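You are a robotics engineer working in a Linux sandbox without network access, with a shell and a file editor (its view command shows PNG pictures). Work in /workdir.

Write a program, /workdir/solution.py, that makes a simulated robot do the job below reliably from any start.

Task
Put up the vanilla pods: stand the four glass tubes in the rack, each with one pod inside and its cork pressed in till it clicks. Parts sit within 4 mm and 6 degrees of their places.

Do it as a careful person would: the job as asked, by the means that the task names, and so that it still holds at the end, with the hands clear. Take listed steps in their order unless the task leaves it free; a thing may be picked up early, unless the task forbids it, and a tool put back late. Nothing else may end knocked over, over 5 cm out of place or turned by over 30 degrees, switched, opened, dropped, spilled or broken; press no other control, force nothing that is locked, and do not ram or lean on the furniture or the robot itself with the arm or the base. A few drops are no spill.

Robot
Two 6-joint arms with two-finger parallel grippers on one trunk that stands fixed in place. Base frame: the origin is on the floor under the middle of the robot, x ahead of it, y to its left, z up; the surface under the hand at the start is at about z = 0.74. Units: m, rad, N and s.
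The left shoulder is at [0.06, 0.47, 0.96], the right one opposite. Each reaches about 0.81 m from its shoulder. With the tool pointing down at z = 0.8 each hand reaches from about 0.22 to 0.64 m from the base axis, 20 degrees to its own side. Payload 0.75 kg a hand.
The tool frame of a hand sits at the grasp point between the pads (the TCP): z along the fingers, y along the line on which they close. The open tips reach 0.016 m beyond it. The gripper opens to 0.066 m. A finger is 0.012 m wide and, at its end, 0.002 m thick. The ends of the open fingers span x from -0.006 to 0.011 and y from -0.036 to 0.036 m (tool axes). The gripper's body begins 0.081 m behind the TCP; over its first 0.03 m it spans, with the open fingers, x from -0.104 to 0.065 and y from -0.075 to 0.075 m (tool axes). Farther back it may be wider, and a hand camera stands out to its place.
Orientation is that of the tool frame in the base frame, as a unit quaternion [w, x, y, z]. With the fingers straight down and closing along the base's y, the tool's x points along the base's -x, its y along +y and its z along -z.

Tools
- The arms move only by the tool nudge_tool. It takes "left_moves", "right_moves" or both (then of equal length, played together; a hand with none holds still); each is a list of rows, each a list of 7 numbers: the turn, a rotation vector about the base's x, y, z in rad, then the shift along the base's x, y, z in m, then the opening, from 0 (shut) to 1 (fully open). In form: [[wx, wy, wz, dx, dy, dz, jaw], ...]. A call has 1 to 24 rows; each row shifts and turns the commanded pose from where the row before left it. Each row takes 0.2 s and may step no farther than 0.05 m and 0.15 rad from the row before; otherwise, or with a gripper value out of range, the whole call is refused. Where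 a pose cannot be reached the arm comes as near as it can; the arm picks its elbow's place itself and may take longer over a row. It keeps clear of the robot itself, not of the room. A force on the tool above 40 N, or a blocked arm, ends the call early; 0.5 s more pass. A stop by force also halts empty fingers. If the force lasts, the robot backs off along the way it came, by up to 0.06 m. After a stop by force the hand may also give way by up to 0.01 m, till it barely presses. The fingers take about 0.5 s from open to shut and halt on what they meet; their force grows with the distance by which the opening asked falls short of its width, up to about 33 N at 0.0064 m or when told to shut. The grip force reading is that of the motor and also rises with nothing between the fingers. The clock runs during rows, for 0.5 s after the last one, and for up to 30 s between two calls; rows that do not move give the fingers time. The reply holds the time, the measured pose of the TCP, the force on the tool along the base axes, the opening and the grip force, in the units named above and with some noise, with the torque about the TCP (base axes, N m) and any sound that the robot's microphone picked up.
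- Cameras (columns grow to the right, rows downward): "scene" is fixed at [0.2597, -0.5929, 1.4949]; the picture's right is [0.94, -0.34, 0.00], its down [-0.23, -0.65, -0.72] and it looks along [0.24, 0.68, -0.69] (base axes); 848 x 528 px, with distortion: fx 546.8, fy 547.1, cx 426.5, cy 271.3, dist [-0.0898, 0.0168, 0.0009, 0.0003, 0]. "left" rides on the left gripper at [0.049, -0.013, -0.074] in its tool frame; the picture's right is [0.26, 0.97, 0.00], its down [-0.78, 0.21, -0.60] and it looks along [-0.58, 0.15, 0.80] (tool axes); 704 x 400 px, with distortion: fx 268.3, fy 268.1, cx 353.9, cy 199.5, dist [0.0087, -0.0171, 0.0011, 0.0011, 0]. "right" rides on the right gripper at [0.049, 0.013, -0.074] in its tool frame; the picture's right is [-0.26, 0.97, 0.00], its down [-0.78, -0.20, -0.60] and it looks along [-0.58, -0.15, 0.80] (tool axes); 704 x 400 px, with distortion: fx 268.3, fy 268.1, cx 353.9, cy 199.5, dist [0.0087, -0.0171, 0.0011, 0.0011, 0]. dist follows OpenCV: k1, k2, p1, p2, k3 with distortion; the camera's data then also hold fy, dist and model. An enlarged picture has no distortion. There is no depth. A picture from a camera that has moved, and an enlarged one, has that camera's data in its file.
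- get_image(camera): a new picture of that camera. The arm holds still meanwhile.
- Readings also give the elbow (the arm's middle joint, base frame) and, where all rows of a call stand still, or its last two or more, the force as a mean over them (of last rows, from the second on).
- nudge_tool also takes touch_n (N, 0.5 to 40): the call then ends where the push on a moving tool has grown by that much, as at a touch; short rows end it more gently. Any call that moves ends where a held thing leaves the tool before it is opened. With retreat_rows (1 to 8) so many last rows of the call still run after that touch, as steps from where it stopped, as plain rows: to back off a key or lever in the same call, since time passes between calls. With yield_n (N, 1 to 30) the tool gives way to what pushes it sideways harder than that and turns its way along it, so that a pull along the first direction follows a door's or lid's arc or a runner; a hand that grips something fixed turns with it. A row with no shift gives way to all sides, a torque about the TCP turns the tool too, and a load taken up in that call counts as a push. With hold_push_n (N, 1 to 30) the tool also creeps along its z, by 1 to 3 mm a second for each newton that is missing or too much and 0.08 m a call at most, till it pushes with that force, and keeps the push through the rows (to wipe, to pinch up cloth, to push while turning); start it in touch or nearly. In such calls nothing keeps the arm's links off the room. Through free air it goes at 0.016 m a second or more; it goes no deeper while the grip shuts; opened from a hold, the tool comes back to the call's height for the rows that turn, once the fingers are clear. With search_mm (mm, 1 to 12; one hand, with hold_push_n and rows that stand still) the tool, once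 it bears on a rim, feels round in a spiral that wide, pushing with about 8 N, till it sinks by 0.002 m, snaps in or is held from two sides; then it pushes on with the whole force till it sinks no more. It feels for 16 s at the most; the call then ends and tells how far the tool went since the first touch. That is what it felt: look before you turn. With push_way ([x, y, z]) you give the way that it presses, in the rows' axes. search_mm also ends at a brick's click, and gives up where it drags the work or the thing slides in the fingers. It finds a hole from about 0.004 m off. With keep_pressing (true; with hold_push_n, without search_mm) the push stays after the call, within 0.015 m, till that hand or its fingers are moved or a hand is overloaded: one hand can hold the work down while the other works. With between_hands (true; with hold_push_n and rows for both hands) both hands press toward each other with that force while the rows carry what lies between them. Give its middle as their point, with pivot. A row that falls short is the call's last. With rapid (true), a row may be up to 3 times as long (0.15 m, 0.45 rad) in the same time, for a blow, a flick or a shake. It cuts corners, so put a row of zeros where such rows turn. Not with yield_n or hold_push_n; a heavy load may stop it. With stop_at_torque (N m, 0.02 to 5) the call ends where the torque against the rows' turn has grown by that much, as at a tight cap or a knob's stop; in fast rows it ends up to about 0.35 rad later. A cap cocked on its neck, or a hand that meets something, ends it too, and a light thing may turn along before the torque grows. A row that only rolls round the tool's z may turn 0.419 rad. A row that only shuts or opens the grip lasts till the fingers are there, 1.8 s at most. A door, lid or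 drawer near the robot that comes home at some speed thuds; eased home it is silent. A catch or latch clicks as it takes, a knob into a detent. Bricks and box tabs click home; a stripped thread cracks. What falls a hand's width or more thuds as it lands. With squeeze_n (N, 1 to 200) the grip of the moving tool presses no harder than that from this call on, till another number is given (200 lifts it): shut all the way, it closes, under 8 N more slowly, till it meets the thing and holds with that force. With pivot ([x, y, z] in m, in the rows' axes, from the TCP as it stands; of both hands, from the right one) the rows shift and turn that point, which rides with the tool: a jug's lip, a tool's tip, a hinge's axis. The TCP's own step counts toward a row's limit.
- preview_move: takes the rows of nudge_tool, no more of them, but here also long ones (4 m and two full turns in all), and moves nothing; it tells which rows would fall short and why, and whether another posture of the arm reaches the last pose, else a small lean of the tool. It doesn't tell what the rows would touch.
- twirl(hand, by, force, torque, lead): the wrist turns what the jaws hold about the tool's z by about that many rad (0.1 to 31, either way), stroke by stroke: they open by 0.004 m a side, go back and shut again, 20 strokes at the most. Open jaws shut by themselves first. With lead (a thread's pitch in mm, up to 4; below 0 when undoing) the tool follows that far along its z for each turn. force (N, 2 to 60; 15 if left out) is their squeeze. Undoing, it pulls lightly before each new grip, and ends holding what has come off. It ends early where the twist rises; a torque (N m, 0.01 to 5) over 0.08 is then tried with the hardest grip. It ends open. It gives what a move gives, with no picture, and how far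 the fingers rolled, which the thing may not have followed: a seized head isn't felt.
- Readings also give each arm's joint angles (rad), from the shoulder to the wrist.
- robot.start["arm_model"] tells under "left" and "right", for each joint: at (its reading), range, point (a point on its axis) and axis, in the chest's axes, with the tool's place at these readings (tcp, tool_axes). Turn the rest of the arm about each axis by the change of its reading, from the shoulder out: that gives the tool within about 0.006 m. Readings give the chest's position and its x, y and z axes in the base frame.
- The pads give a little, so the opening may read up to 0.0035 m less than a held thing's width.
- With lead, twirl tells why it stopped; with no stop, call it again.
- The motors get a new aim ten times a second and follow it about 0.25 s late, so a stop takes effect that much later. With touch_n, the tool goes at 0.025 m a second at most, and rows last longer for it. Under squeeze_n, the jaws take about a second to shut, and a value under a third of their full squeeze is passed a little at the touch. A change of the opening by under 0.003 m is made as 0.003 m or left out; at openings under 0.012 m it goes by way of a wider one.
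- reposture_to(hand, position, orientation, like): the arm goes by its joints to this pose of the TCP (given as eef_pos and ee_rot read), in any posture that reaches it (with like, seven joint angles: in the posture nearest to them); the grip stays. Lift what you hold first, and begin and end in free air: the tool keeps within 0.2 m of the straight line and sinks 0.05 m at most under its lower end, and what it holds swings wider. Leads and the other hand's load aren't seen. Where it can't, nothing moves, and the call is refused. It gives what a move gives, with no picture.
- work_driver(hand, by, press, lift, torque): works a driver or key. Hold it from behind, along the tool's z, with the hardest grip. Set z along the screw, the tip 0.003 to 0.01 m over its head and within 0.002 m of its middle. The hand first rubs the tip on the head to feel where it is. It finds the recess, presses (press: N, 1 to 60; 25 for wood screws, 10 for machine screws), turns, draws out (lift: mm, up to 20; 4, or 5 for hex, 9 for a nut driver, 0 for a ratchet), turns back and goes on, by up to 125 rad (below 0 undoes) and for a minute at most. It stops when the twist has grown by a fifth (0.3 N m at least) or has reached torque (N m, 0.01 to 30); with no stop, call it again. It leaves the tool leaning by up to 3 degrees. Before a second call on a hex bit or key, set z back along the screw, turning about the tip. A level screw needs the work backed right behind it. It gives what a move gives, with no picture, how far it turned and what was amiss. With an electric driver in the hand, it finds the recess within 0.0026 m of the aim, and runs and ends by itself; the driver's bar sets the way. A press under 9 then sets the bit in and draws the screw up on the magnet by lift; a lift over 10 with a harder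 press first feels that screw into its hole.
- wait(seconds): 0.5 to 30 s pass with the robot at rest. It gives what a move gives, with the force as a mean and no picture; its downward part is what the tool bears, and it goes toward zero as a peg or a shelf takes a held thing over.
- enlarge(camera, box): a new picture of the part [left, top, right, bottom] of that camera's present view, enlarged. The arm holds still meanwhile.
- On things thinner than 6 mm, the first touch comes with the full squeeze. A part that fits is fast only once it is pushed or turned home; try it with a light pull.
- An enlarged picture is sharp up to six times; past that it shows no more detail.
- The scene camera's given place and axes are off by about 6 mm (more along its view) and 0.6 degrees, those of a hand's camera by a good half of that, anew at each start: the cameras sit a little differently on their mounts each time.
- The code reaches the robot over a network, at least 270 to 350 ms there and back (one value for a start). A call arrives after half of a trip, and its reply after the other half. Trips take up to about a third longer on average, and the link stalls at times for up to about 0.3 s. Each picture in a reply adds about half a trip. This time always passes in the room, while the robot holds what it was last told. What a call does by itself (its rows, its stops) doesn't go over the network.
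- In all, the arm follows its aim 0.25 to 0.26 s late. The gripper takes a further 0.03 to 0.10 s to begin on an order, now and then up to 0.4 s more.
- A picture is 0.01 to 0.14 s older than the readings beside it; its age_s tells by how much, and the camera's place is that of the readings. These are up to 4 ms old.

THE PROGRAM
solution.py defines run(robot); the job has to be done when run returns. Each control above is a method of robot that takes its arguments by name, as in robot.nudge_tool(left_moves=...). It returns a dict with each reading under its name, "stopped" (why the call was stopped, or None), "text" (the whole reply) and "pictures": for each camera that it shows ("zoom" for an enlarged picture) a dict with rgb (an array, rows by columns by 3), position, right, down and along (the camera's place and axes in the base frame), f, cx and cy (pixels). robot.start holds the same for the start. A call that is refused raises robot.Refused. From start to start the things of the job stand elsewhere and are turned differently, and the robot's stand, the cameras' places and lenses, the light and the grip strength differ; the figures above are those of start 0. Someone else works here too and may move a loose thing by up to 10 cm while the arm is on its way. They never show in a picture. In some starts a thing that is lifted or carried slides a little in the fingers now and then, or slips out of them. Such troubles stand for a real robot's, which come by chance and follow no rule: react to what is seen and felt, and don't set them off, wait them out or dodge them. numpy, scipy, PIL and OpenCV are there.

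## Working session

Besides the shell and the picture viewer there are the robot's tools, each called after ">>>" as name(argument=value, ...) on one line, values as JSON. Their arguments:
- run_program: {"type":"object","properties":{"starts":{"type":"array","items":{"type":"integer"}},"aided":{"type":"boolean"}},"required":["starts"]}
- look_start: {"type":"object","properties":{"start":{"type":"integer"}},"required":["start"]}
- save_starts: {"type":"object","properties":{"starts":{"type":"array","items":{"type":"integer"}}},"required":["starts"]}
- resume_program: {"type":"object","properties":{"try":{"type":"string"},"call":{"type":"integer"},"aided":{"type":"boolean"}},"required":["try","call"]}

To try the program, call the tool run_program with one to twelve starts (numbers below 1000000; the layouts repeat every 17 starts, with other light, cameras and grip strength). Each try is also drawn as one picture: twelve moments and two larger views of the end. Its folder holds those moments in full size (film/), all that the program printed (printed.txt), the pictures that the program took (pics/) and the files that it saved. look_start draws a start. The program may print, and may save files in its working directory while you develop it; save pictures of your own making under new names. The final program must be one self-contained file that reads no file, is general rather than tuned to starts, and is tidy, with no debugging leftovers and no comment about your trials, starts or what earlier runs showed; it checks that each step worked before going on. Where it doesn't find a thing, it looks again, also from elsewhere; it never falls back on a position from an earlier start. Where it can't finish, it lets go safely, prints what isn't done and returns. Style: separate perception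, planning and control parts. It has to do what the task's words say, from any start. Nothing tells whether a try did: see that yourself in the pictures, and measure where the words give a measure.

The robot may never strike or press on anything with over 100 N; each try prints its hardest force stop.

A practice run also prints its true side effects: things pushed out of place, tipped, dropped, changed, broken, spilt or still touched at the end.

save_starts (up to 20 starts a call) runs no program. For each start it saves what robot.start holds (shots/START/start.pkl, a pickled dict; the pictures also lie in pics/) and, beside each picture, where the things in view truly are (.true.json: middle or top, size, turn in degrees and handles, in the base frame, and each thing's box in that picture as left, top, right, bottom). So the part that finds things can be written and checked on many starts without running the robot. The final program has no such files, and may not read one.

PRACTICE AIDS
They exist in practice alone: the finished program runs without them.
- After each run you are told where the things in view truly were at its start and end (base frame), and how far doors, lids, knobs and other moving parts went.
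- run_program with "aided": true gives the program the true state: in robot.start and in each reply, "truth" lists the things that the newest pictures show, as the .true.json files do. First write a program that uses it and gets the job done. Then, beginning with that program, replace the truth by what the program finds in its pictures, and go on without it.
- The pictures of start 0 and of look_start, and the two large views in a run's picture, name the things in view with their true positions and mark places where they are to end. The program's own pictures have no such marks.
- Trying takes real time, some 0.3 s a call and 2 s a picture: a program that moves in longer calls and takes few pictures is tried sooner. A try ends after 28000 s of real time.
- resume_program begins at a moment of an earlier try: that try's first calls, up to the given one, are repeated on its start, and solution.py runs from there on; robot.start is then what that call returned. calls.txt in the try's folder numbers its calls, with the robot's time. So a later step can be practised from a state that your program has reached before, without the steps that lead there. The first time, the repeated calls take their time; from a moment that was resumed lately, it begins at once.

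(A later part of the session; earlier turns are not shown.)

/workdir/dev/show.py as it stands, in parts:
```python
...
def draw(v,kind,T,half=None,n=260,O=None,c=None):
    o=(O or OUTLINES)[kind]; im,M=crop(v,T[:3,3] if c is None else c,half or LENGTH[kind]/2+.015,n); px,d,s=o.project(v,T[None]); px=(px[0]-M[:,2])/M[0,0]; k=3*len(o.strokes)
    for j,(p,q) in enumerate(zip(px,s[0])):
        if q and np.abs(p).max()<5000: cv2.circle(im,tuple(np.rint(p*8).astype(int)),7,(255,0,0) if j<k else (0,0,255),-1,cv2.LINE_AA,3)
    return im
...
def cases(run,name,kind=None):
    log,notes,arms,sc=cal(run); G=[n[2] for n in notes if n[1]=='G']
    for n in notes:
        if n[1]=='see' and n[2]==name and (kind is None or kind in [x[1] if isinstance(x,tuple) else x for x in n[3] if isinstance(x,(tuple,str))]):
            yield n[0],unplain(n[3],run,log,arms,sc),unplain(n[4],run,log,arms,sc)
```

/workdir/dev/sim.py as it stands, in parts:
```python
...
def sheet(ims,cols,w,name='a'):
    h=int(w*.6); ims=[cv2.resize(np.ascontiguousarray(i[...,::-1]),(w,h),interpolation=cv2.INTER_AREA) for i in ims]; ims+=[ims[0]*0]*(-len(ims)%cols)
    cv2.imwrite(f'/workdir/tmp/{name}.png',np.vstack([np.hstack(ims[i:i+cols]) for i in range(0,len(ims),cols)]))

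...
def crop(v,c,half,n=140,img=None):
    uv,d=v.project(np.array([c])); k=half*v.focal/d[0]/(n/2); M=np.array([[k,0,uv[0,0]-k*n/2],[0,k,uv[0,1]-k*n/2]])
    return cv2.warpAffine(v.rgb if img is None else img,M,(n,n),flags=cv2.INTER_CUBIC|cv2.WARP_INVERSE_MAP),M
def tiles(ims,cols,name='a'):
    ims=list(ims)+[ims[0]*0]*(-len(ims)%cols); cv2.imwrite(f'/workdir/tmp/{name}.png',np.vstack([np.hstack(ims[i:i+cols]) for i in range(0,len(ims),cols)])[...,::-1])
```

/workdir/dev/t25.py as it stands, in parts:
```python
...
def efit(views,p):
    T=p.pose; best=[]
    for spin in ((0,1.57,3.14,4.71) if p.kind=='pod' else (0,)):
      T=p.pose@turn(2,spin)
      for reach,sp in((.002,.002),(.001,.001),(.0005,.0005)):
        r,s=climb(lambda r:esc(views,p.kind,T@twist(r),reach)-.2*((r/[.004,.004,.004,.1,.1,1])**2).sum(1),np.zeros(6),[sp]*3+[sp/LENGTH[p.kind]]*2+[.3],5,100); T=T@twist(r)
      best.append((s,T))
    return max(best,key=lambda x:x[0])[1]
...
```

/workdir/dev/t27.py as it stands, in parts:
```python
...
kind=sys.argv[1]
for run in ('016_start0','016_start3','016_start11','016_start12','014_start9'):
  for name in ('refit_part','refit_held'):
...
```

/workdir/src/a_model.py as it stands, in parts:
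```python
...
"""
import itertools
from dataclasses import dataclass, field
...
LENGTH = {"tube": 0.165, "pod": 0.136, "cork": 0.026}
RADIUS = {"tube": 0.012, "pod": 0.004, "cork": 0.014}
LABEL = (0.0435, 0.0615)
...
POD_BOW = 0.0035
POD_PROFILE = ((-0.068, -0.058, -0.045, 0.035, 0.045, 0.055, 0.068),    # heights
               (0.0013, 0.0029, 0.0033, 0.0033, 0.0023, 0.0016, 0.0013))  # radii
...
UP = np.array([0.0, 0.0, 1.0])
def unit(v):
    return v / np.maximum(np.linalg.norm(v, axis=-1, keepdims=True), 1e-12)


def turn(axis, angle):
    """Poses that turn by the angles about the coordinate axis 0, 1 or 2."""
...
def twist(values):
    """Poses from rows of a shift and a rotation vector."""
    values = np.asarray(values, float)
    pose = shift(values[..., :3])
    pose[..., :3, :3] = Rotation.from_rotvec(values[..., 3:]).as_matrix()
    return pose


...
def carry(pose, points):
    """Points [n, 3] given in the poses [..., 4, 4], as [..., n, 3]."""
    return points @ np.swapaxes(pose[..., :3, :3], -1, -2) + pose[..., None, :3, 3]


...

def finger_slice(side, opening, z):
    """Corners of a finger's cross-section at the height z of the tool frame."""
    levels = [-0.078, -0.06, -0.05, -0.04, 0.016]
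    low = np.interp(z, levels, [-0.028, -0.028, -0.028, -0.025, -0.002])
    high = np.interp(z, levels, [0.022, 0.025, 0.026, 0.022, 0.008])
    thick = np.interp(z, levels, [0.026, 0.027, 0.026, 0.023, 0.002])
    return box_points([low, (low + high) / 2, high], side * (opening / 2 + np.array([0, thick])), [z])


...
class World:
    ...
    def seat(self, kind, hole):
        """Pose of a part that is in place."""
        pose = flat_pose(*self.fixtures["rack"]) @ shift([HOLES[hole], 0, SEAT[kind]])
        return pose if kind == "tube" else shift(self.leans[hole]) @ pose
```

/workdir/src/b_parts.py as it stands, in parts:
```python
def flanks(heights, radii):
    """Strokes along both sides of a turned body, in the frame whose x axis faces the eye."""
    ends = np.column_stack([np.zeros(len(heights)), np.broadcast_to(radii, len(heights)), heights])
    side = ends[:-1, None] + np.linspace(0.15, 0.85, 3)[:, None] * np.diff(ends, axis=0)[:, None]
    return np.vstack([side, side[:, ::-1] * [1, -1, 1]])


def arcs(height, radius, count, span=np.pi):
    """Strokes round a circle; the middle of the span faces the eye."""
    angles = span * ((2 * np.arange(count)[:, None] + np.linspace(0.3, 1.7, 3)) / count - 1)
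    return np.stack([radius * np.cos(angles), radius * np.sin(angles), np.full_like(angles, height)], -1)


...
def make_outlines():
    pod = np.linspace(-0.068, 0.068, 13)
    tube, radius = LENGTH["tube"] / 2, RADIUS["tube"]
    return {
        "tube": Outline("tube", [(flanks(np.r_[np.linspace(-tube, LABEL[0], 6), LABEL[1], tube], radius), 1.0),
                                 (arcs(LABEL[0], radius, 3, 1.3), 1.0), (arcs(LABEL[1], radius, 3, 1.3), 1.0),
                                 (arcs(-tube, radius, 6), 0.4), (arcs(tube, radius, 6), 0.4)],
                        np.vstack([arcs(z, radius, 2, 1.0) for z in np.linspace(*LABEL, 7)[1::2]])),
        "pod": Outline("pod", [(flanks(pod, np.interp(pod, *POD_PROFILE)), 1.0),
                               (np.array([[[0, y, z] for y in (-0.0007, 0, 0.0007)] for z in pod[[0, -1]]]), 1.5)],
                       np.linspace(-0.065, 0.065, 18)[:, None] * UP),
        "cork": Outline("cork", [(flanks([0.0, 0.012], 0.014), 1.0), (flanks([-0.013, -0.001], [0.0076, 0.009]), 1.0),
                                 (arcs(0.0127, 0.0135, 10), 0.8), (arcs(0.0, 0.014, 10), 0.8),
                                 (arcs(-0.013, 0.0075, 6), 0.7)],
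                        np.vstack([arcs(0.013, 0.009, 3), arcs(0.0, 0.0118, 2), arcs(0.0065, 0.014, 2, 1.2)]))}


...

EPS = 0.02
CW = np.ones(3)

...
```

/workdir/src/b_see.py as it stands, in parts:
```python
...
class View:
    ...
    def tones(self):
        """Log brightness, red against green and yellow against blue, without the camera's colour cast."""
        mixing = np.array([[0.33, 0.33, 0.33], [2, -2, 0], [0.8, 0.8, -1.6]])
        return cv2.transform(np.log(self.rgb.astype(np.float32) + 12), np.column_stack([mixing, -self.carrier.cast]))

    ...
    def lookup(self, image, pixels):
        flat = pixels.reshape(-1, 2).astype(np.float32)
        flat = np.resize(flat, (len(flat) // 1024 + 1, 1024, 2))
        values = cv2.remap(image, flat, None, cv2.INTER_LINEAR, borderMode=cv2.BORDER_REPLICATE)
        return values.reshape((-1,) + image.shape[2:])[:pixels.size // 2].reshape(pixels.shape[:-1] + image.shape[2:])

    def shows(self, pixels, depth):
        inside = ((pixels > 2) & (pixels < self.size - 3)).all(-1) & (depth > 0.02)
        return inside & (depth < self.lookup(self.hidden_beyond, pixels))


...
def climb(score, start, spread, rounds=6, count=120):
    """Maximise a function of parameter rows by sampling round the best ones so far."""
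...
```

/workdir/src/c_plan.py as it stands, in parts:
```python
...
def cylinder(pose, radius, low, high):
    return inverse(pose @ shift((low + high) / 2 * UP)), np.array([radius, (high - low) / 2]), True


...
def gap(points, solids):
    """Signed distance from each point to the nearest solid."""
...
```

```bash
cd /workdir/dev; python - <<'E'
s=open('../src/b_parts.py').read()
s=s.replace('''[(flanks(np.r_[np.linspace(-tube, LABEL[0], 6), LABEL[1], tube], radius), 1.0),
                                 (arcs(LABEL[0], radius, 3, 1.3), 1.0), (arcs(LABEL[1], radius, 3, 1.3), 1.0),
                                 (arcs(-tube, radius, 6), 0.4), (arcs(tube, radius, 6), 0.4)],''','''[(flanks(np.linspace(-tube, LABEL[0], 6), glass), 0.8), (flanks([LABEL[1], tube], glass), 0.8),
                                 (flanks(LABEL, radius), 2.5),
                                 (arcs(LABEL[0], radius, 3, 1.3), 1.0), (arcs(LABEL[1], radius, 3, 1.3), 1.0),
                                 (arcs(-tube, glass, 6), 0.4), (arcs(tube, glass, 6), 0.4)],''')
s=s.replace('''tube, radius = LENGTH["tube"] / 2, RADIUS["tube"]''','''tube, radius, glass = LENGTH["tube"] / 2, 0.0123, 0.011''')
open('../src/b_parts.py','w').write(s)
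E
sed -i "s/,'014_start9')/)/; s/^S=.*/S={'a':((1,1,1),.02),'b':((.7,1.2,.5),.02),'c':((.7,1.2,.5),.04),'d':((.4,1.3,.3),.03)}/; s/^SCH=.*/SCH={'coarse':((.002,.002),(.001,.001),(.0006,.0005)),'mid':((.001,.002),(.0006,.0007))}/" t27.py; (python t27.py tube > ../tmp/o1 &  python t27.py cork; wait; cat ../tmp/o1)
```

```text
('refit_part', 'a', 'coarse') 7 [-0.7  1.2 -0.1  8.6] [1.1 2.5 1.2 7.4] [ 2.2  6.4  2.4 21.1]
('refit_part', 'a', 'mid') 7 [-0.5  1.  -0.   7.2] [1.7 2.5 1.  5. ] [ 2.8  6.7  1.6 18.1]
('refit_part', 'b', 'coarse') 7 [-0.3  1.2  0.4  8.4] [1.1 2.4 0.6 6.6] [ 1.9  6.1  1.5 18.9]
('refit_part', 'b', 'mid') 7 [-0.3  0.8  0.3  6.5] [1.6 2.  0.7 3.3] [ 2.9  5.3  1.6 11.7]
('refit_part', 'c', 'coarse') 7 [-0.4  1.2  0.4  8.7] [1.2 2.5 0.7 6.5] [ 2.2  6.1  1.7 19.3]
('refit_part', 'c', 'mid') 7 [-0.5  0.5  0.7  5.1] [1.9 1.4 1.1 2.7] [ 3.   3.2  2.6 10.3]
('refit_part', 'd', 'coarse') 7 [0.4 0.7 1.  8.3] [1.6 1.8 1.  5.9] [ 3.4  4.1  2.1 18.3]
('refit_part', 'd', 'mid') 7 [-0.2  0.6  0.7  5.6] [1.7 1.3 1.  3. ] [ 2.9  3.   2.9 11.5]
('refit_held', 'a', 'coarse') 6 [ 0.1  0.4 -0.5  6.8] [0.9 1.4 2.  3.4] [ 1.5  3.2  4.6 12.7]
('refit_held', 'a', 'mid') 6 [ 0.3  0.3 -0.5  5.5] [0.9 1.6 1.9 3.5] [ 1.5  3.3  4.1 13.2]
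('refit_held', 'b', 'coarse') 6 [ 0.   0.3 -0.3  6.5] [0.8 1.5 1.9 3.8] [ 1.4  3.2  4.1 13.7]
('refit_held', 'b', 'mid') 6 [ 0.2  0.4 -0.6  5.8] [0.8 1.5 1.8 3.5] [ 1.5  3.3  4.2 12.9]
('refit_held', 'c', 'coarse') 6 [ 0.1  0.3 -0.3  6.6] [0.9 1.5 1.9 3.6] [ 1.7  3.3  4.2 13. ]
('refit_held', 'c', 'mid') 6 [ 0.3  0.2 -0.4  5.4] [0.9 1.7 1.9 3.5] [ 1.8  3.3  4.1 12.9]
('refit_held', 'd', 'coarse') 6 [-0.5 -0.2 -0.   6.7] [0.7 1.7 2.  3.8] [ 1.2  3.1  4.1 14.1]
('refit_held', 'd', 'mid') 6 [-0.2  0.1 -0.2  5.4] [0.7 2.  1.9 2.9] [ 1.1  3.5  3.9 11.2]
('refit_part', 'a', 'coarse') 13 [ 1.6  0.6 -2.   0.7] [1.6 0.6 2.  0.5] [4.5 1.9 5.7 1.8]
('refit_part', 'a', 'mid') 13 [ 0.7  0.5 -1.2  0.7] [0.7 0.6 1.1 0.4] [2.  2.1 2.6 1.7]
('refit_part', 'b', 'coarse') 13 [ 1.6  0.6 -2.1  0.6] [1.5 0.4 2.  0.5] [4.2 1.2 6.2 1.8]
('refit_part', 'b', 'mid') 13 [ 0.8  0.6 -1.4  0.8] [0.7 0.6 0.9 0.4] [2.1 2.  2.8 1.5]
('refit_part', 'c', 'coarse') 13 [ 1.5  0.6 -1.9  0.7] [1.6 0.6 2.2 0.4] [4.2 1.9 5.9 1.8]
('refit_part', 'c', 'mid') 13 [ 0.8  0.5 -1.3  0.8] [0.7 0.6 0.9 0.4] [2.1 2.  2.9 1.7]
('refit_part', 'd', 'coarse') 13 [ 1.5  0.5 -1.8  0.6] [1.6 0.5 2.1 0.4] [4.3 1.4 5.9 1.7]
('refit_part', 'd', 'mid') 13 [ 0.8  0.5 -1.4  0.7] [0.7 0.5 1.  0.5] [2.  1.2 2.8 1.7]
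('refit_held', 'a', 'coarse') 13 [-0.2 -0.3  0.2  1.4] [0.9 1.4 0.8 1. ] [1.7 3.9 1.6 3.3]
('refit_held', 'a', 'mid') 13 [-0.   0.6  0.4  0.6] [0.8 0.8 0.7 0.2] [1.7 1.8 1.6 1. ]
('refit_held', 'b', 'coarse') 13 [-0.2 -0.4  0.1  1.3] [1.  1.3 0.8 1. ] [1.7 3.9 1.6 3.3]
('refit_held', 'b', 'mid') 13 [-0.   0.5  0.3  0.6] [0.8 0.7 0.8 0.3] [1.7 1.8 1.6 1. ]
('refit_held', 'c', 'coarse') 13 [-0.2 -0.2  0.2  1.1] [0.9 1.4 0.8 1. ] [1.7 3.9 1.6 3.3]
('refit_held', 'c', 'mid') 13 [-0.   0.4  0.3  0.6] [0.8 0.8 0.7 0.3] [1.7 1.8 1.6 1.1]
('refit_held', 'd', 'coarse') 13 [-0.2 -0.5  0.1  1.4] [1.  1.3 0.8 1. ] [1.7 3.9 1.6 3.3]
('refit_held', 'd', 'mid') 13 [-0.2 -0.1  0.2  1.1] [0.9 0.8 0.8 0.7] [1.7 1.5 1.6 2.8]
```

```bash
cd /workdir/dev; sed -i 's/^EPS = 0.02/EPS = 0.03/; s/^CW = np.ones(3)/CW = np.array([0.8, 1.1, 0.7])/' ../src/b_parts.py; sed -i 's/((.002,.002),(.001,.001),(.0005,.0005))/((.001,.002),(.0006,.0007),(.0004,.0003))/' t25.py; python t25.py refit_part cork 3 016_start3 016_start11 016_start12;  cp ../tmp/a.png ../tmp/b.png; python t25.py refit_held cork 3 016_start3 016_start11 016_start12; python -c "
import cv2,numpy as np
cv2.imwrite('../tmp/a.png',np.vstack([cv2.imread('../tmp/b.png'),cv2.imread('../tmp/a.png')]))"
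```

```text
016_start3 394 [-2.3 -0.8  1.4] 7.2 [(20, 0.54), (18, 0.57)]
016_start11 381 [ 1.1 -0.9 -0.7] 2.4 [(20, 0.51), (20, 0.64)]
016_start11 438 [ 2.8  1.2 -0.8] 11.4 [(0, 0.0), (20, 0.2)]
016_start11 458 [-3.   6.8 -1.9] 18.0 [(0, 0.0), (22, 0.37)]
016_start12 338 [-0.9  0.6  0. ] 2.5 [(18, 0.55), (18, 0.47)]
016_start12 373 [-0.6 -0.6  0.2] 6.6 [(18, 0.54), (20, 0.6)]
016_start12 404 [-1.2  0.2  0.7] 6.0 [(18, 0.31), (22, 0.15)]
016_start3 408 [ 0.2 -0.6 -0.3] 3.5 [(0, 0.0), (12, 0.56), (12, 0.45)]
016_start11 401 [ 1.8 -1.   0.8] 4.5 [(0, 0.0), (12, 0.15), (10, 0.6)]
016_start11 409 [ 0.9 -2.   2.3] 5.6 [(0, 0.0), (9, 0.13), (11, 0.57)]
016_start11 476 [-0.2  3.3 -4.1] 13.5 [(2, 0.19), (12, 0.38), (13, 0.32)]
016_start12 353 [-1.1  1.2 -0.4] 3.4 [(4, 0.78), (12, 0.38), (12, 0.41)]
016_start12 384 [-0.5  0.7 -0.6] 3.2 [(5, 0.49), (17, 0.41), (11, 0.26)]
```

View /workdir/tmp/a.png

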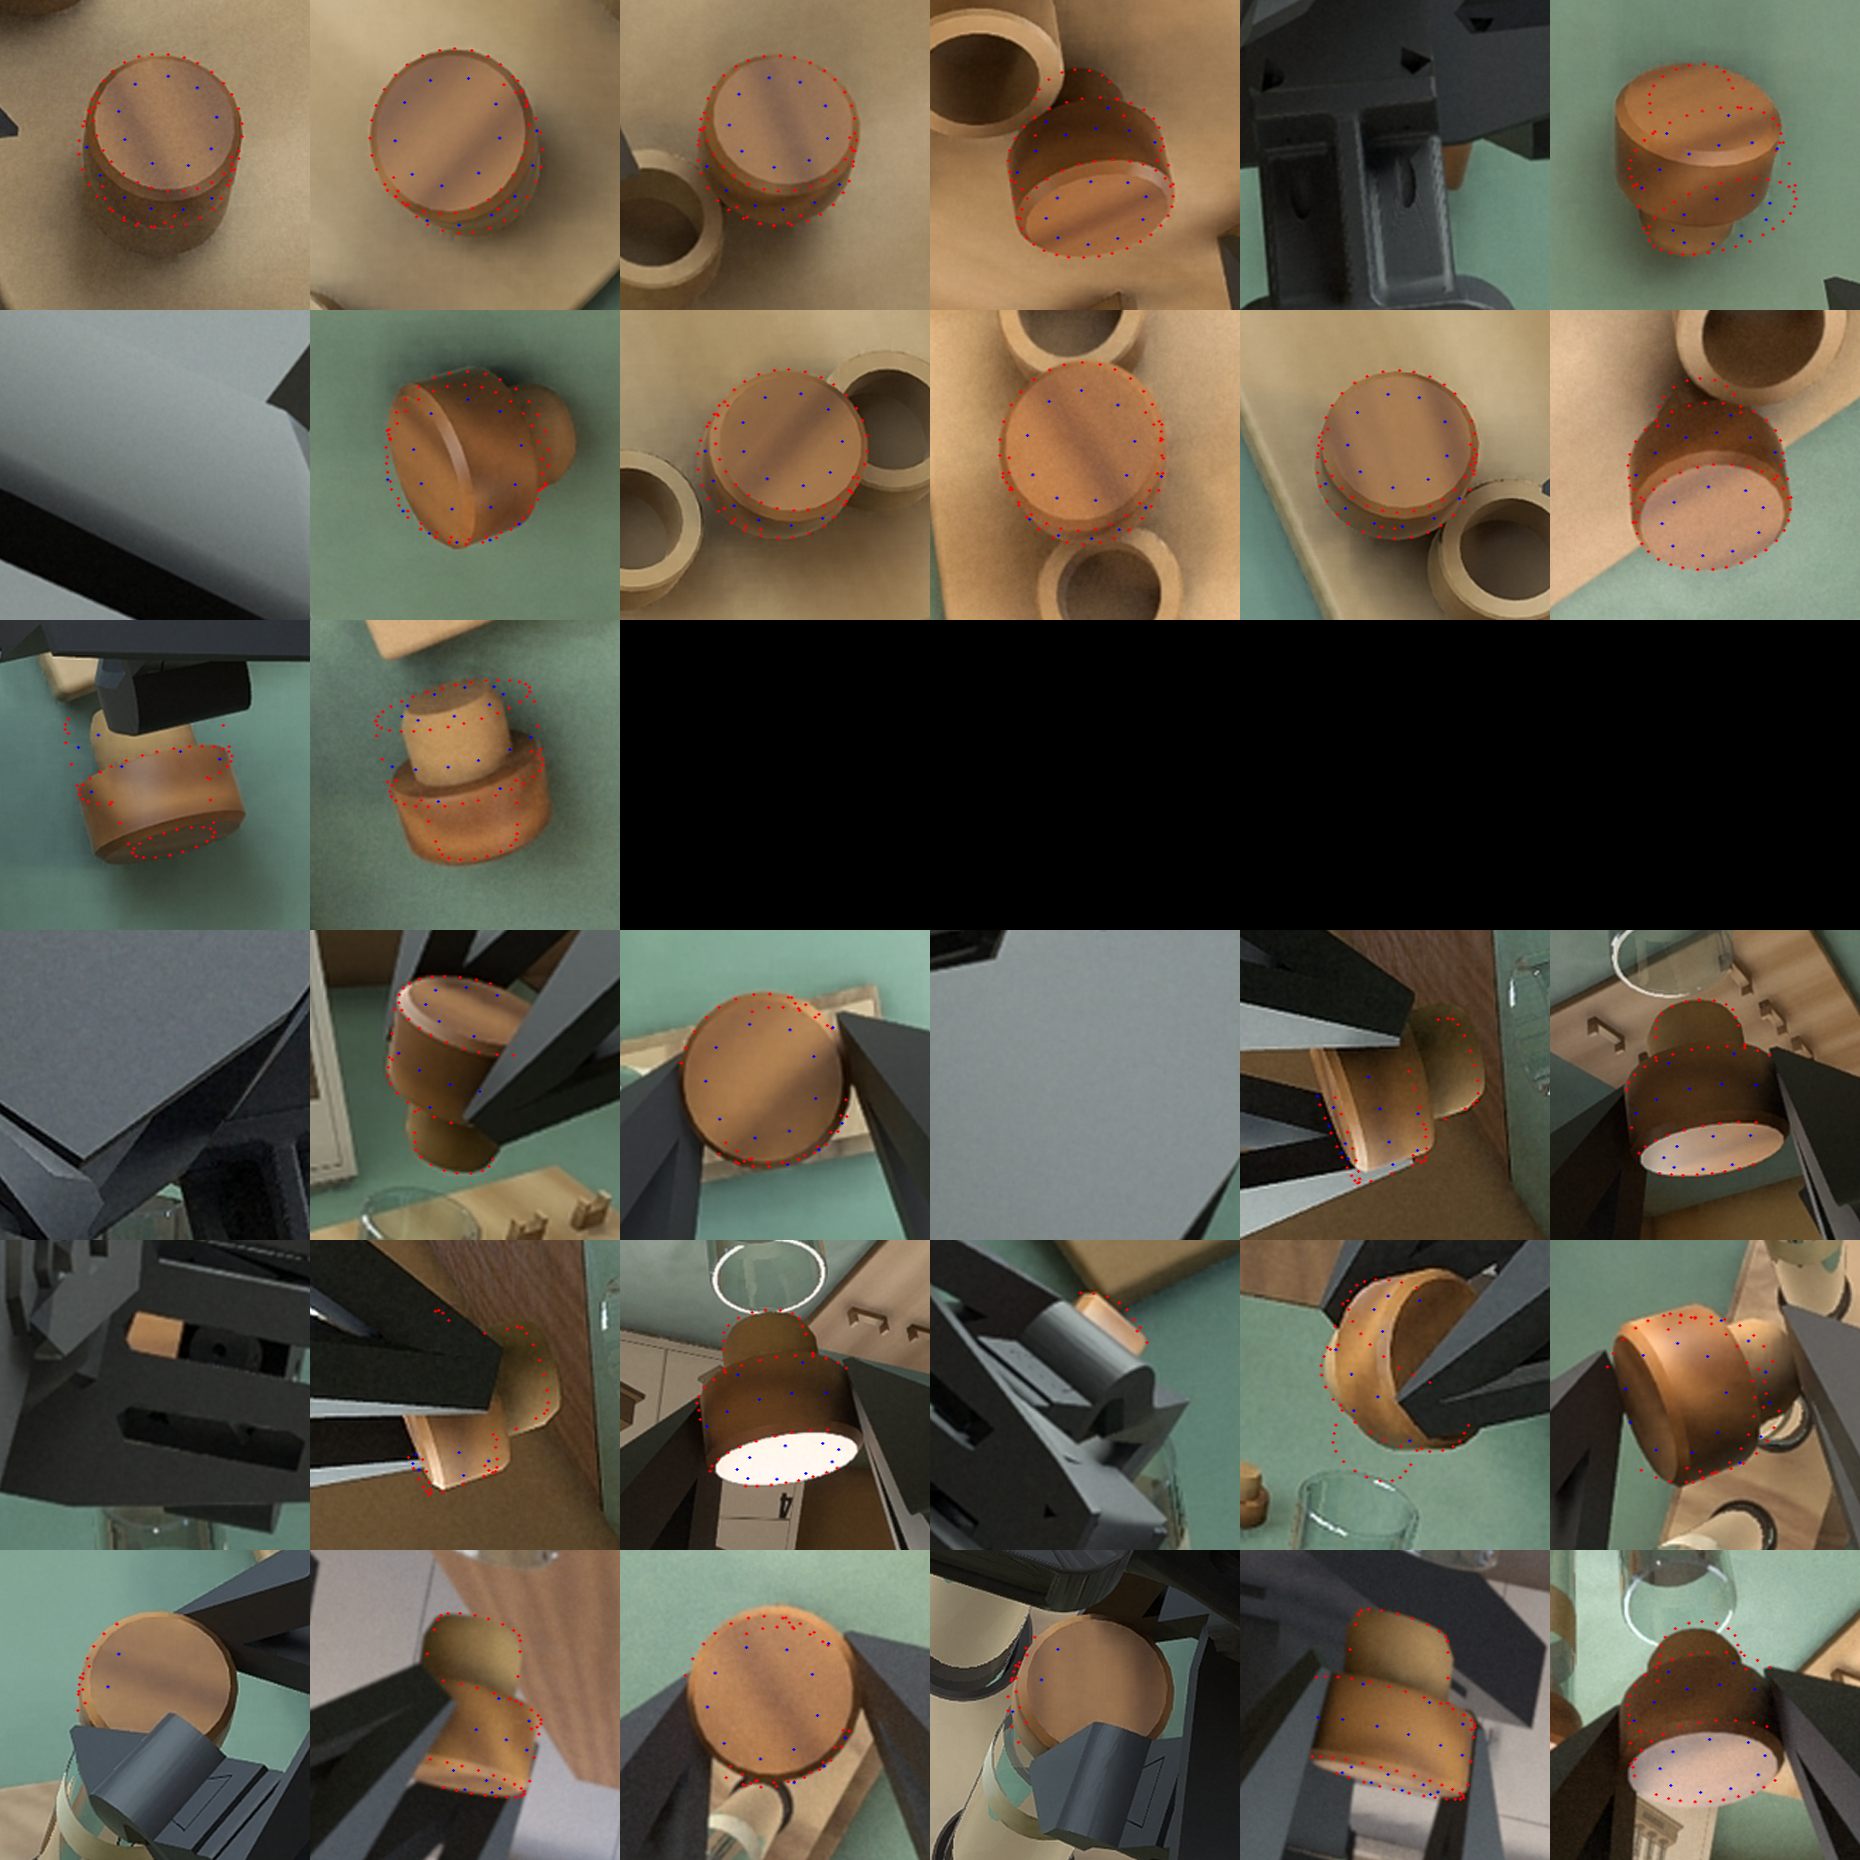

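```bash
cd /workdir/dev; grep -h placed ../runs/016_start{3,11,12}/printed.txt | cut -c1-60 | column -c 200; cat > t29.py <<'E'
from show import *
ims=[]
for run in ('016_start3','016_start11','016_start12'):
    for k,(call,a,r) in enumerate(cases(run,'is_in_place','pod')):
        if k in (0,1,3): ims+=[crop(v,a[1].seat('tube',a[3])[:3,3]+[0,0,.02],.085,300)[0] for v in a[0]]
tiles(ims,6)
E
python t29.py
```

```text
bash: column: command not found
```

View /workdir/tmp/a.png

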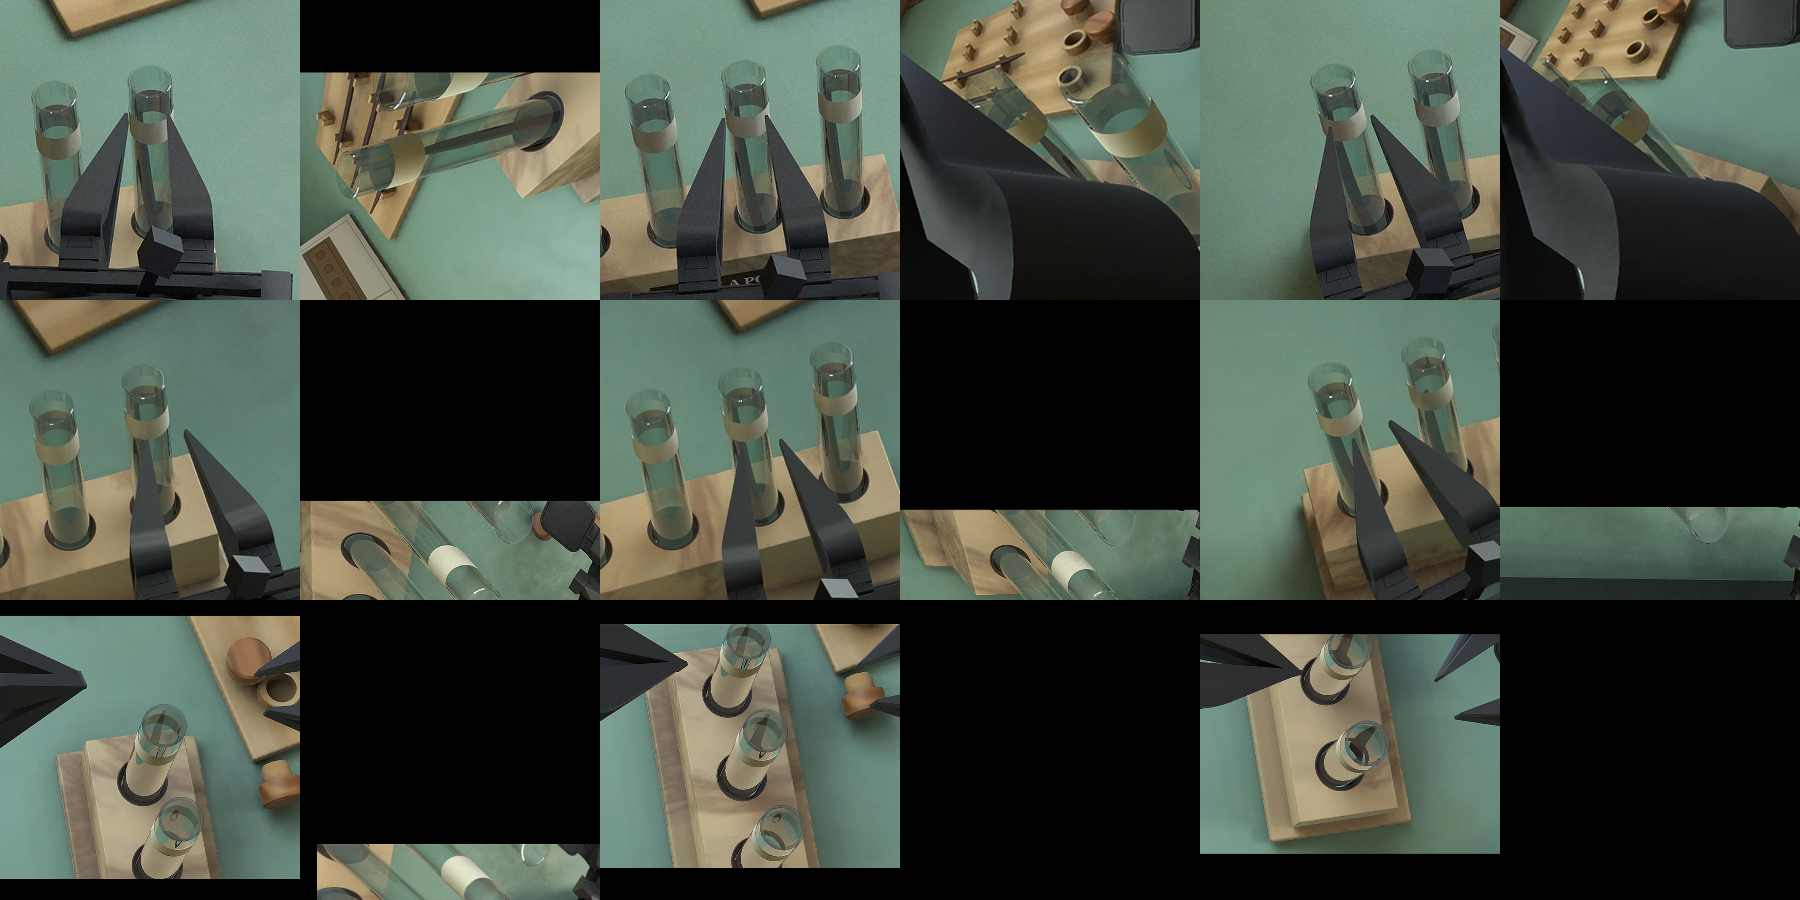

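```bash
cd /workdir/dev; cat > ../src/b_parts.py <<'E'


def flanks(heights, radii):
    """Strokes along both sides of a turned body, in the frame whose x axis faces the eye."""
    ends = np.column_stack([np.zeros(len(heights)), np.broadcast_to(radii, len(heights)), heights])
    side = ends[:-1, None] + np.linspace(0.15, 0.85, 3)[:, None] * np.diff(ends, axis=0)[:, None]
    return np.vstack([side, side[:, ::-1] * [1, -1, 1]])


def arcs(height, radius, count, span=np.pi):
    """Strokes round a circle; the middle of the span faces the eye."""
    angles = span * ((2 * np.arange(count)[:, None] + np.linspace(0.3, 1.7, 3)) / count - 1)
    return np.stack([radius * np.cos(angles), radius * np.sin(angles), np.full_like(angles, height)], -1)


class Outline:
    """How a kind of part looks.

    `edges` are pairs of strokes, of three points each, and their weight. `faces` are
    points on its surface with their usual tone, the spread of that tone, and a weight.
    """

    SLOPES = np.radians(np.arange(-90, 91, 3))

    def __init__(self, kind, edges, faces):
        self.kind = kind
        self.strokes = np.vstack([strokes for strokes, _ in edges])
        self.points = np.vstack([self.strokes.reshape(-1, 3)] + [face[0].reshape(-1, 3) for face in faces])
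        self.tones, self.spreads, weights = (np.array([face[k] for face in faces for _ in range(face[0].size // 3)])
                                             for k in (1, 2, 3))
        self.weights = np.concatenate([np.full(len(strokes), weight) for strokes, weight in edges] + [weights])
        self.in_sight = np.ones((len(self.SLOPES), len(self.points)), bool)
        if kind == "cork":
            eyes = np.column_stack([np.cos(self.SLOPES), 0 * self.SLOPES, np.sin(self.SLOPES)])
            rays = self.points[:, None] + eyes[:, None, None] * np.arange(0.002, 0.03, 0.001)[:, None]
            body = [cylinder(np.eye(4), 0.0134, 0.0004, 0.0115), cylinder(np.eye(4), 0.012, 0, 0.0128),
                    cylinder(np.eye(4), 0.0084, -0.0105, 0), cylinder(np.eye(4), 0.007, -0.0128, 0)]
            self.in_sight = gap(rays, body).min(-1) > 0

    def project(self, view, poses):
        """Pixels and depths of the points for each pose, and which of them the view shows."""
        eye = np.einsum("nji,nj->ni", poses[:, :3, :3], view.pose[:3, 3] - poses[:, :3, 3])
        heading, slope = np.arctan2(eye[:, 1], eye[:, 0]), np.arcsin(unit(eye)[:, 2])
        points = carry(poses @ turn(2, heading), self.points)
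        if self.kind == "pod":
            points += poses[:, None, :3, 1] * pod_bow(self.points[:, 2])[:, None]
        pixels, depth = view.project(points)
        shown = view.shows(pixels, depth) & self.in_sight[np.rint(np.degrees(slope) / 3 + 30).astype(int)]
        return pixels, depth, shown

    def evidence(self, view, poses, reach):
        """For each pose, how well each stroke and face point fits the view, and its weight if it is shown."""
        pixels, depth, shown = self.project(view, poses)
        image, edges = part_maps(view, reach * view.focal / max(np.median(depth[0]), 0.05))
        count = 3 * len(self.strokes)
        strokes = pixels[:, :count].reshape(len(poses), -1, 3, 2)
        x, y = np.moveaxis(unit(strokes[:, :, 2] - strokes[:, :, 0]), -1, 0)
        found = view.lookup(edges, strokes).mean(2)
        fits = [1.6 * (found[..., 0] * (y * y - x * x) - found[..., 1] * 2 * x * y),
                likeness(view.lookup(image, pixels[:, count:]), self.tones, self.spreads)]
        return np.hstack(fits), self.weights * np.hstack([shown[:, :count].reshape(len(poses), -1, 3).all(2),
                                                          shown[:, count:]])


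def likeness(tones, usual, spread):
    return np.exp(-0.5 * (((tones - usual) / spread) ** 2).sum(-1))


LABEL_TONE = (5.1, 0.05, 0.25), (0.6, 0.13, 0.17)
POD_TONE = (4.0, 0.35, 0.3), (0.45, 0.22, 0.25)
HEAD_TONE = (4.6, 0.62, 0.7), (0.7, 0.16, 0.3)
PLUG_TONE = (4.6, 0.36, 0.65), (0.7, 0.13, 0.3)


@functools.cache
def outline(kind):
    if kind == "tube":
        half, label, glass = LENGTH[kind] / 2, 0.0123, 0.011
        return Outline(kind, [(flanks(np.linspace(-half, LABEL[0], 6), glass), 0.8),
                              (flanks([LABEL[1], half], glass), 0.8), (flanks(LABEL, label), 2.5),
                              (arcs(LABEL[0], label, 3, 1.3), 1.0), (arcs(LABEL[1], label, 3, 1.3), 1.0),
                              (arcs(-half, glass, 6), 0.4), (arcs(half, glass, 6), 0.4)],
                       [(np.vstack([arcs(z, label, 2, 1.0) for z in np.linspace(*LABEL, 7)[1::2]]), *LABEL_TONE, 0.3)])
    if kind == "pod":
        heights = np.linspace(-0.5, 0.5, 13) * LENGTH[kind]
        tips = np.array([[[0, y, z] for y in (-0.0007, 0, 0.0007)] for z in heights[[0, -1]]])
        return Outline(kind, [(flanks(heights, np.interp(heights, *POD_PROFILE)), 1.0), (tips, 1.5)],
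                       [(np.linspace(-0.065, 0.065, 18)[:, None] * UP, *POD_TONE, 0.5)])
    return Outline(kind, [(flanks([0.0005, 0.0115], 0.014), 1.5), (flanks([-0.0105, -0.0005], 0.009), 1.5),
                          (arcs(0.013, 0.0126, 10), 0.5), (arcs(0.0115, 0.014, 10), 0.5),
                          (arcs(0.0, 0.014, 10), 0.8), (arcs(-0.013, 0.0076, 6), 0.7),
                          (arcs(-0.0005, 0.009, 4), 0.5)],
                   [(np.vstack([arcs(0.013, 0.009, 3), arcs(0.0, 0.0118, 3), arcs(0.006, 0.014, 2, 1.2)]),
                     *HEAD_TONE, 0.3),
                    (np.vstack([arcs(-0.013, 0.0045, 2), arcs(-0.007, 0.009, 1, 1.2)]), *PLUG_TONE, 0.3)])


def part_maps(view, blur):
    """The picture's tones and edges, blurred by about so many pixels.

    An edge is the doubled angle of its normal, as a vector that is the longer the clearer the edge is.
    """
    level = max(0, round(2 * np.log2(blur / 0.8)))
    if level not in view.maps:
        blur = 0.8 * 2 ** (level / 2)
        image = cv2.GaussianBlur(view.tones(), (0, 0), blur)
        dx, dy = (cv2.Sobel(image, -1, *order, scale=blur / 8) for order in ((1, 0), (0, 1)))
        xx, yy, xy = (cv2.transform(product, np.array([[0.65, 1.2, 0.5]])) for product in (dx * dx, dy * dy, dx * dy))
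        scale = 0.65 * (xx + yy) + 1.3 * cv2.GaussianBlur(xx + yy, (0, 0), 2.5 * blur) + 0.03 ** 2
        view.maps[level] = image, np.dstack([(xx - yy) / scale, 2 * xy / scale])
    return view.maps[level]


def part_score(views, kind, poses, reach):
    """The evidence for a part at each pose, and the weight of all that the views would show of it."""
    score, weight = np.zeros(len(poses)), np.zeros(len(poses))
    for view, chunk in itertools.product(views, np.array_split(np.arange(len(poses)), len(poses) // 2000 + 1)):
        fits, weights = outline(kind).evidence(view, poses[chunk], reach)
        score[chunk] += ((fits - CHANCE_FIT) * weights).sum(1)
        weight[chunk] += weights.sum(1)
    return score, weight


CHANCE_FIT = 0.3


def improve(score, pose, spread, rounds=5):
    """The pose near the given one with the best score; the spread is along and about its own axes."""
    change, value = climb(lambda rows: score(pose @ twist(rows)), np.zeros(6), spread, rounds, 100)
    return pose @ twist(change), value


def fit_part(views, kind, pose, prior, stages=((0.001, 0.002), (0.0006, 0.0007))):
    """Fit a part to the views in stages of (reach of the edges, spread of the search). Returns pose and score."""
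    for reach, spread in stages:
        pose, value = improve(lambda poses: part_score(views, kind, poses, reach)[0] + prior(poses), pose,
                              [spread] * 3 + [1.5 * spread / LENGTH[kind]] * 2 + [0.3 * (kind == "pod")])
    return pose, value
E
python - <<'E'
s=open('../src/a_model.py').read()
s=s.replace('import itertools','import functools\nimport itertools')
s=s.replace('''def finger_slice(''','''def pod_bow(heights):
    """How far a pod's spine lies off its axis, along its y."""
    return POD_BOW * (0.5 - (2 * heights / LENGTH["pod"]) ** 2)


def finger_slice(''')
open('../src/a_model.py','w').write(s)
s=open('show.py').read()
s=s.replace("o=(O or OUTLINES)[kind]","o=outline(kind)")
s+='''RUNS=('016_start0','016_start3','016_start11','016_start12')
'''
open('show.py','w').write(s)
E
cat > t30.py <<'E'
from show import *
D={}
for run in RUNS:
  items=[]
  for name in ('refit_part','refit_held'):
    for call,a,r in cases(run,name):
        if r and (run,call) not in (('016_start11',438),('016_start11',458),('016_start11',476),('016_start12',404)): items.append((name,a[0],r))
        if name=='refit_held' or not r: pass
  call,a,w=next(cases(run,'find_world'))
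  items+=[('survey',a[0],p) for p in w.loose if p.kind!='cork' or abs(p.pose[2,2])>.95]
  for name,views,r in items:
    o=outline(r.kind); pr=lambda T:-.5*(((T-r.pose)[:,:3,3]/.002)**2).sum(1)
    T=max((fit_part(views,r.kind,r.pose@turn(2,s),pr) for s in ((0,1.57,3.14,4.71) if r.kind=='pod' else (0,))),key=lambda x:x[1])[0]
    for k,v in enumerate(views):
        px,d,s=o.project(v,T[None]); n=3*len(o.strokes); t=v.lookup(part_maps(v,.0006*v.focal/max(.05,np.median(d)))[0],px)[0,n:]; s=s[0,n:]
        cam='scene' if v.name=='scene' else 'own' if k==len(views)-1 else 'watch'
        for g in np.unique(o.tones[:,1]): D.setdefault((r.kind,g,name,cam),[]).extend(t[s&(o.tones[:,1]==g)])
    v.maps={}
for k in sorted(D):
    F=np.array(D[k])
    if len(F)>10: print(*k,len(F),*[np.percentile(F[:,c],[10,50,90]).round(2) for c in range(3)])
E
time python t30.py
```

```text
cork 0.36 refit_held watch 14 [3.9  4.32 4.81] [0.35 0.4  0.53] [0.72 0.9  1.13]
cork 0.36 survey scene 120 [3.89 4.62 4.88] [0.39 0.43 0.55] [0.71 0.8  0.96]
cork 0.62 refit_held own 68 [3.93 4.69 5.25] [0.1  0.47 0.65] [0.1  0.7  0.97]
cork 0.62 refit_held watch 56 [4.   4.65 4.9 ] [0.06 0.53 0.65] [0.14 0.73 1.04]
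cork 0.62 refit_part own 61 [4.04 4.68 4.97] [0.4  0.6  0.77] [0.52 0.83 1.17]
cork 0.62 refit_part scene 60 [4.14 4.66 4.81] [0.51 0.59 0.67] [0.63 0.83 0.96]
cork 0.62 survey scene 489 [3.94 4.49 4.78] [0.4  0.55 0.63] [0.62 0.78 0.96]
pod 0.35 refit_held own 91 [3.59 3.85 4.03] [0.35 0.42 0.48] [0.27 0.43 0.56]
pod 0.35 refit_held scene 127 [3.61 3.82 4.34] [0.31 0.45 0.58] [0.22 0.48 0.65]
pod 0.35 refit_held watch 226 [3.72 4.25 4.55] [0.27 0.4  0.51] [0.29 0.44 0.6 ]
pod 0.35 refit_part own 188 [3.95 4.2  4.3 ] [0.34 0.42 0.53] [0.29 0.35 0.58]
pod 0.35 refit_part scene 98 [3.93 4.19 4.28] [0.3  0.38 0.55] [0.24 0.34 0.58]
pod 0.35 survey scene 681 [3.9  4.17 4.31] [0.28 0.35 0.55] [0.25 0.32 0.59]
tube 0.05 refit_held own 231 [4.49 5.   5.37] [-0.05  0.01  0.14] [0.11 0.25 0.48]
tube 0.05 refit_held scene 288 [4.5  4.77 5.12] [-0.01  0.08  0.19] [0.2  0.33 0.54]
tube 0.05 refit_held watch 288 [4.79 5.07 5.42] [-0.03  0.02  0.19] [0.13 0.21 0.47]
tube 0.05 refit_part own 234 [4.84 5.13 5.27] [0.   0.03 0.07] [0.18 0.24 0.3 ]
tube 0.05 refit_part scene 162 [4.6  4.96 5.22] [0.04 0.06 0.15] [0.19 0.25 0.34]
tube 0.05 survey scene 488 [4.66 5.12 5.29] [0.04 0.06 0.12] [0.21 0.26 0.33]
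real	0m34.742s
user	0m33.042s
sys	0m1.750s
```

```bash
cd /workdir/dev; python - <<'E'
s=open('../src/b_parts.py').read()
a=s.index('LABEL_TONE ='); b=s.index('\n\n\n@functools')
s=s[:a]+'''LABEL_TONE = (5.1, 0.06, 0.27), (0.4, 0.09, 0.12)
POD_TONE = (4.05, 0.4, 0.38), (0.35, 0.15, 0.18)
HEAD_TONE = (4.55, 0.6, 0.8), (0.55, 0.13, 0.25)
PLUG_TONE = (4.55, 0.43, 0.82), (0.55, 0.1, 0.2)'''+s[b:]
open('../src/b_parts.py','w').write(s)
E
cat > t31.py <<'E'
from show import *
ims=[]
for run,idx in (('016_start0',(0,2)),('016_start11',(0,2)),('016_start12',(0,2))):
    call,a,w=next(cases(run,'find_world'))
    for i in idx:
        v=a[0][i]; t=part_maps(v,1)[0]; ims.append(v.rgb); ims.append((255*np.dstack([likeness(t,*HEAD_TONE),likeness(t,*LABEL_TONE),likeness(t,*POD_TONE)])).astype(np.uint8))
sheet(ims,4,460)
E
python t31.py
```

```text
(no output)
```

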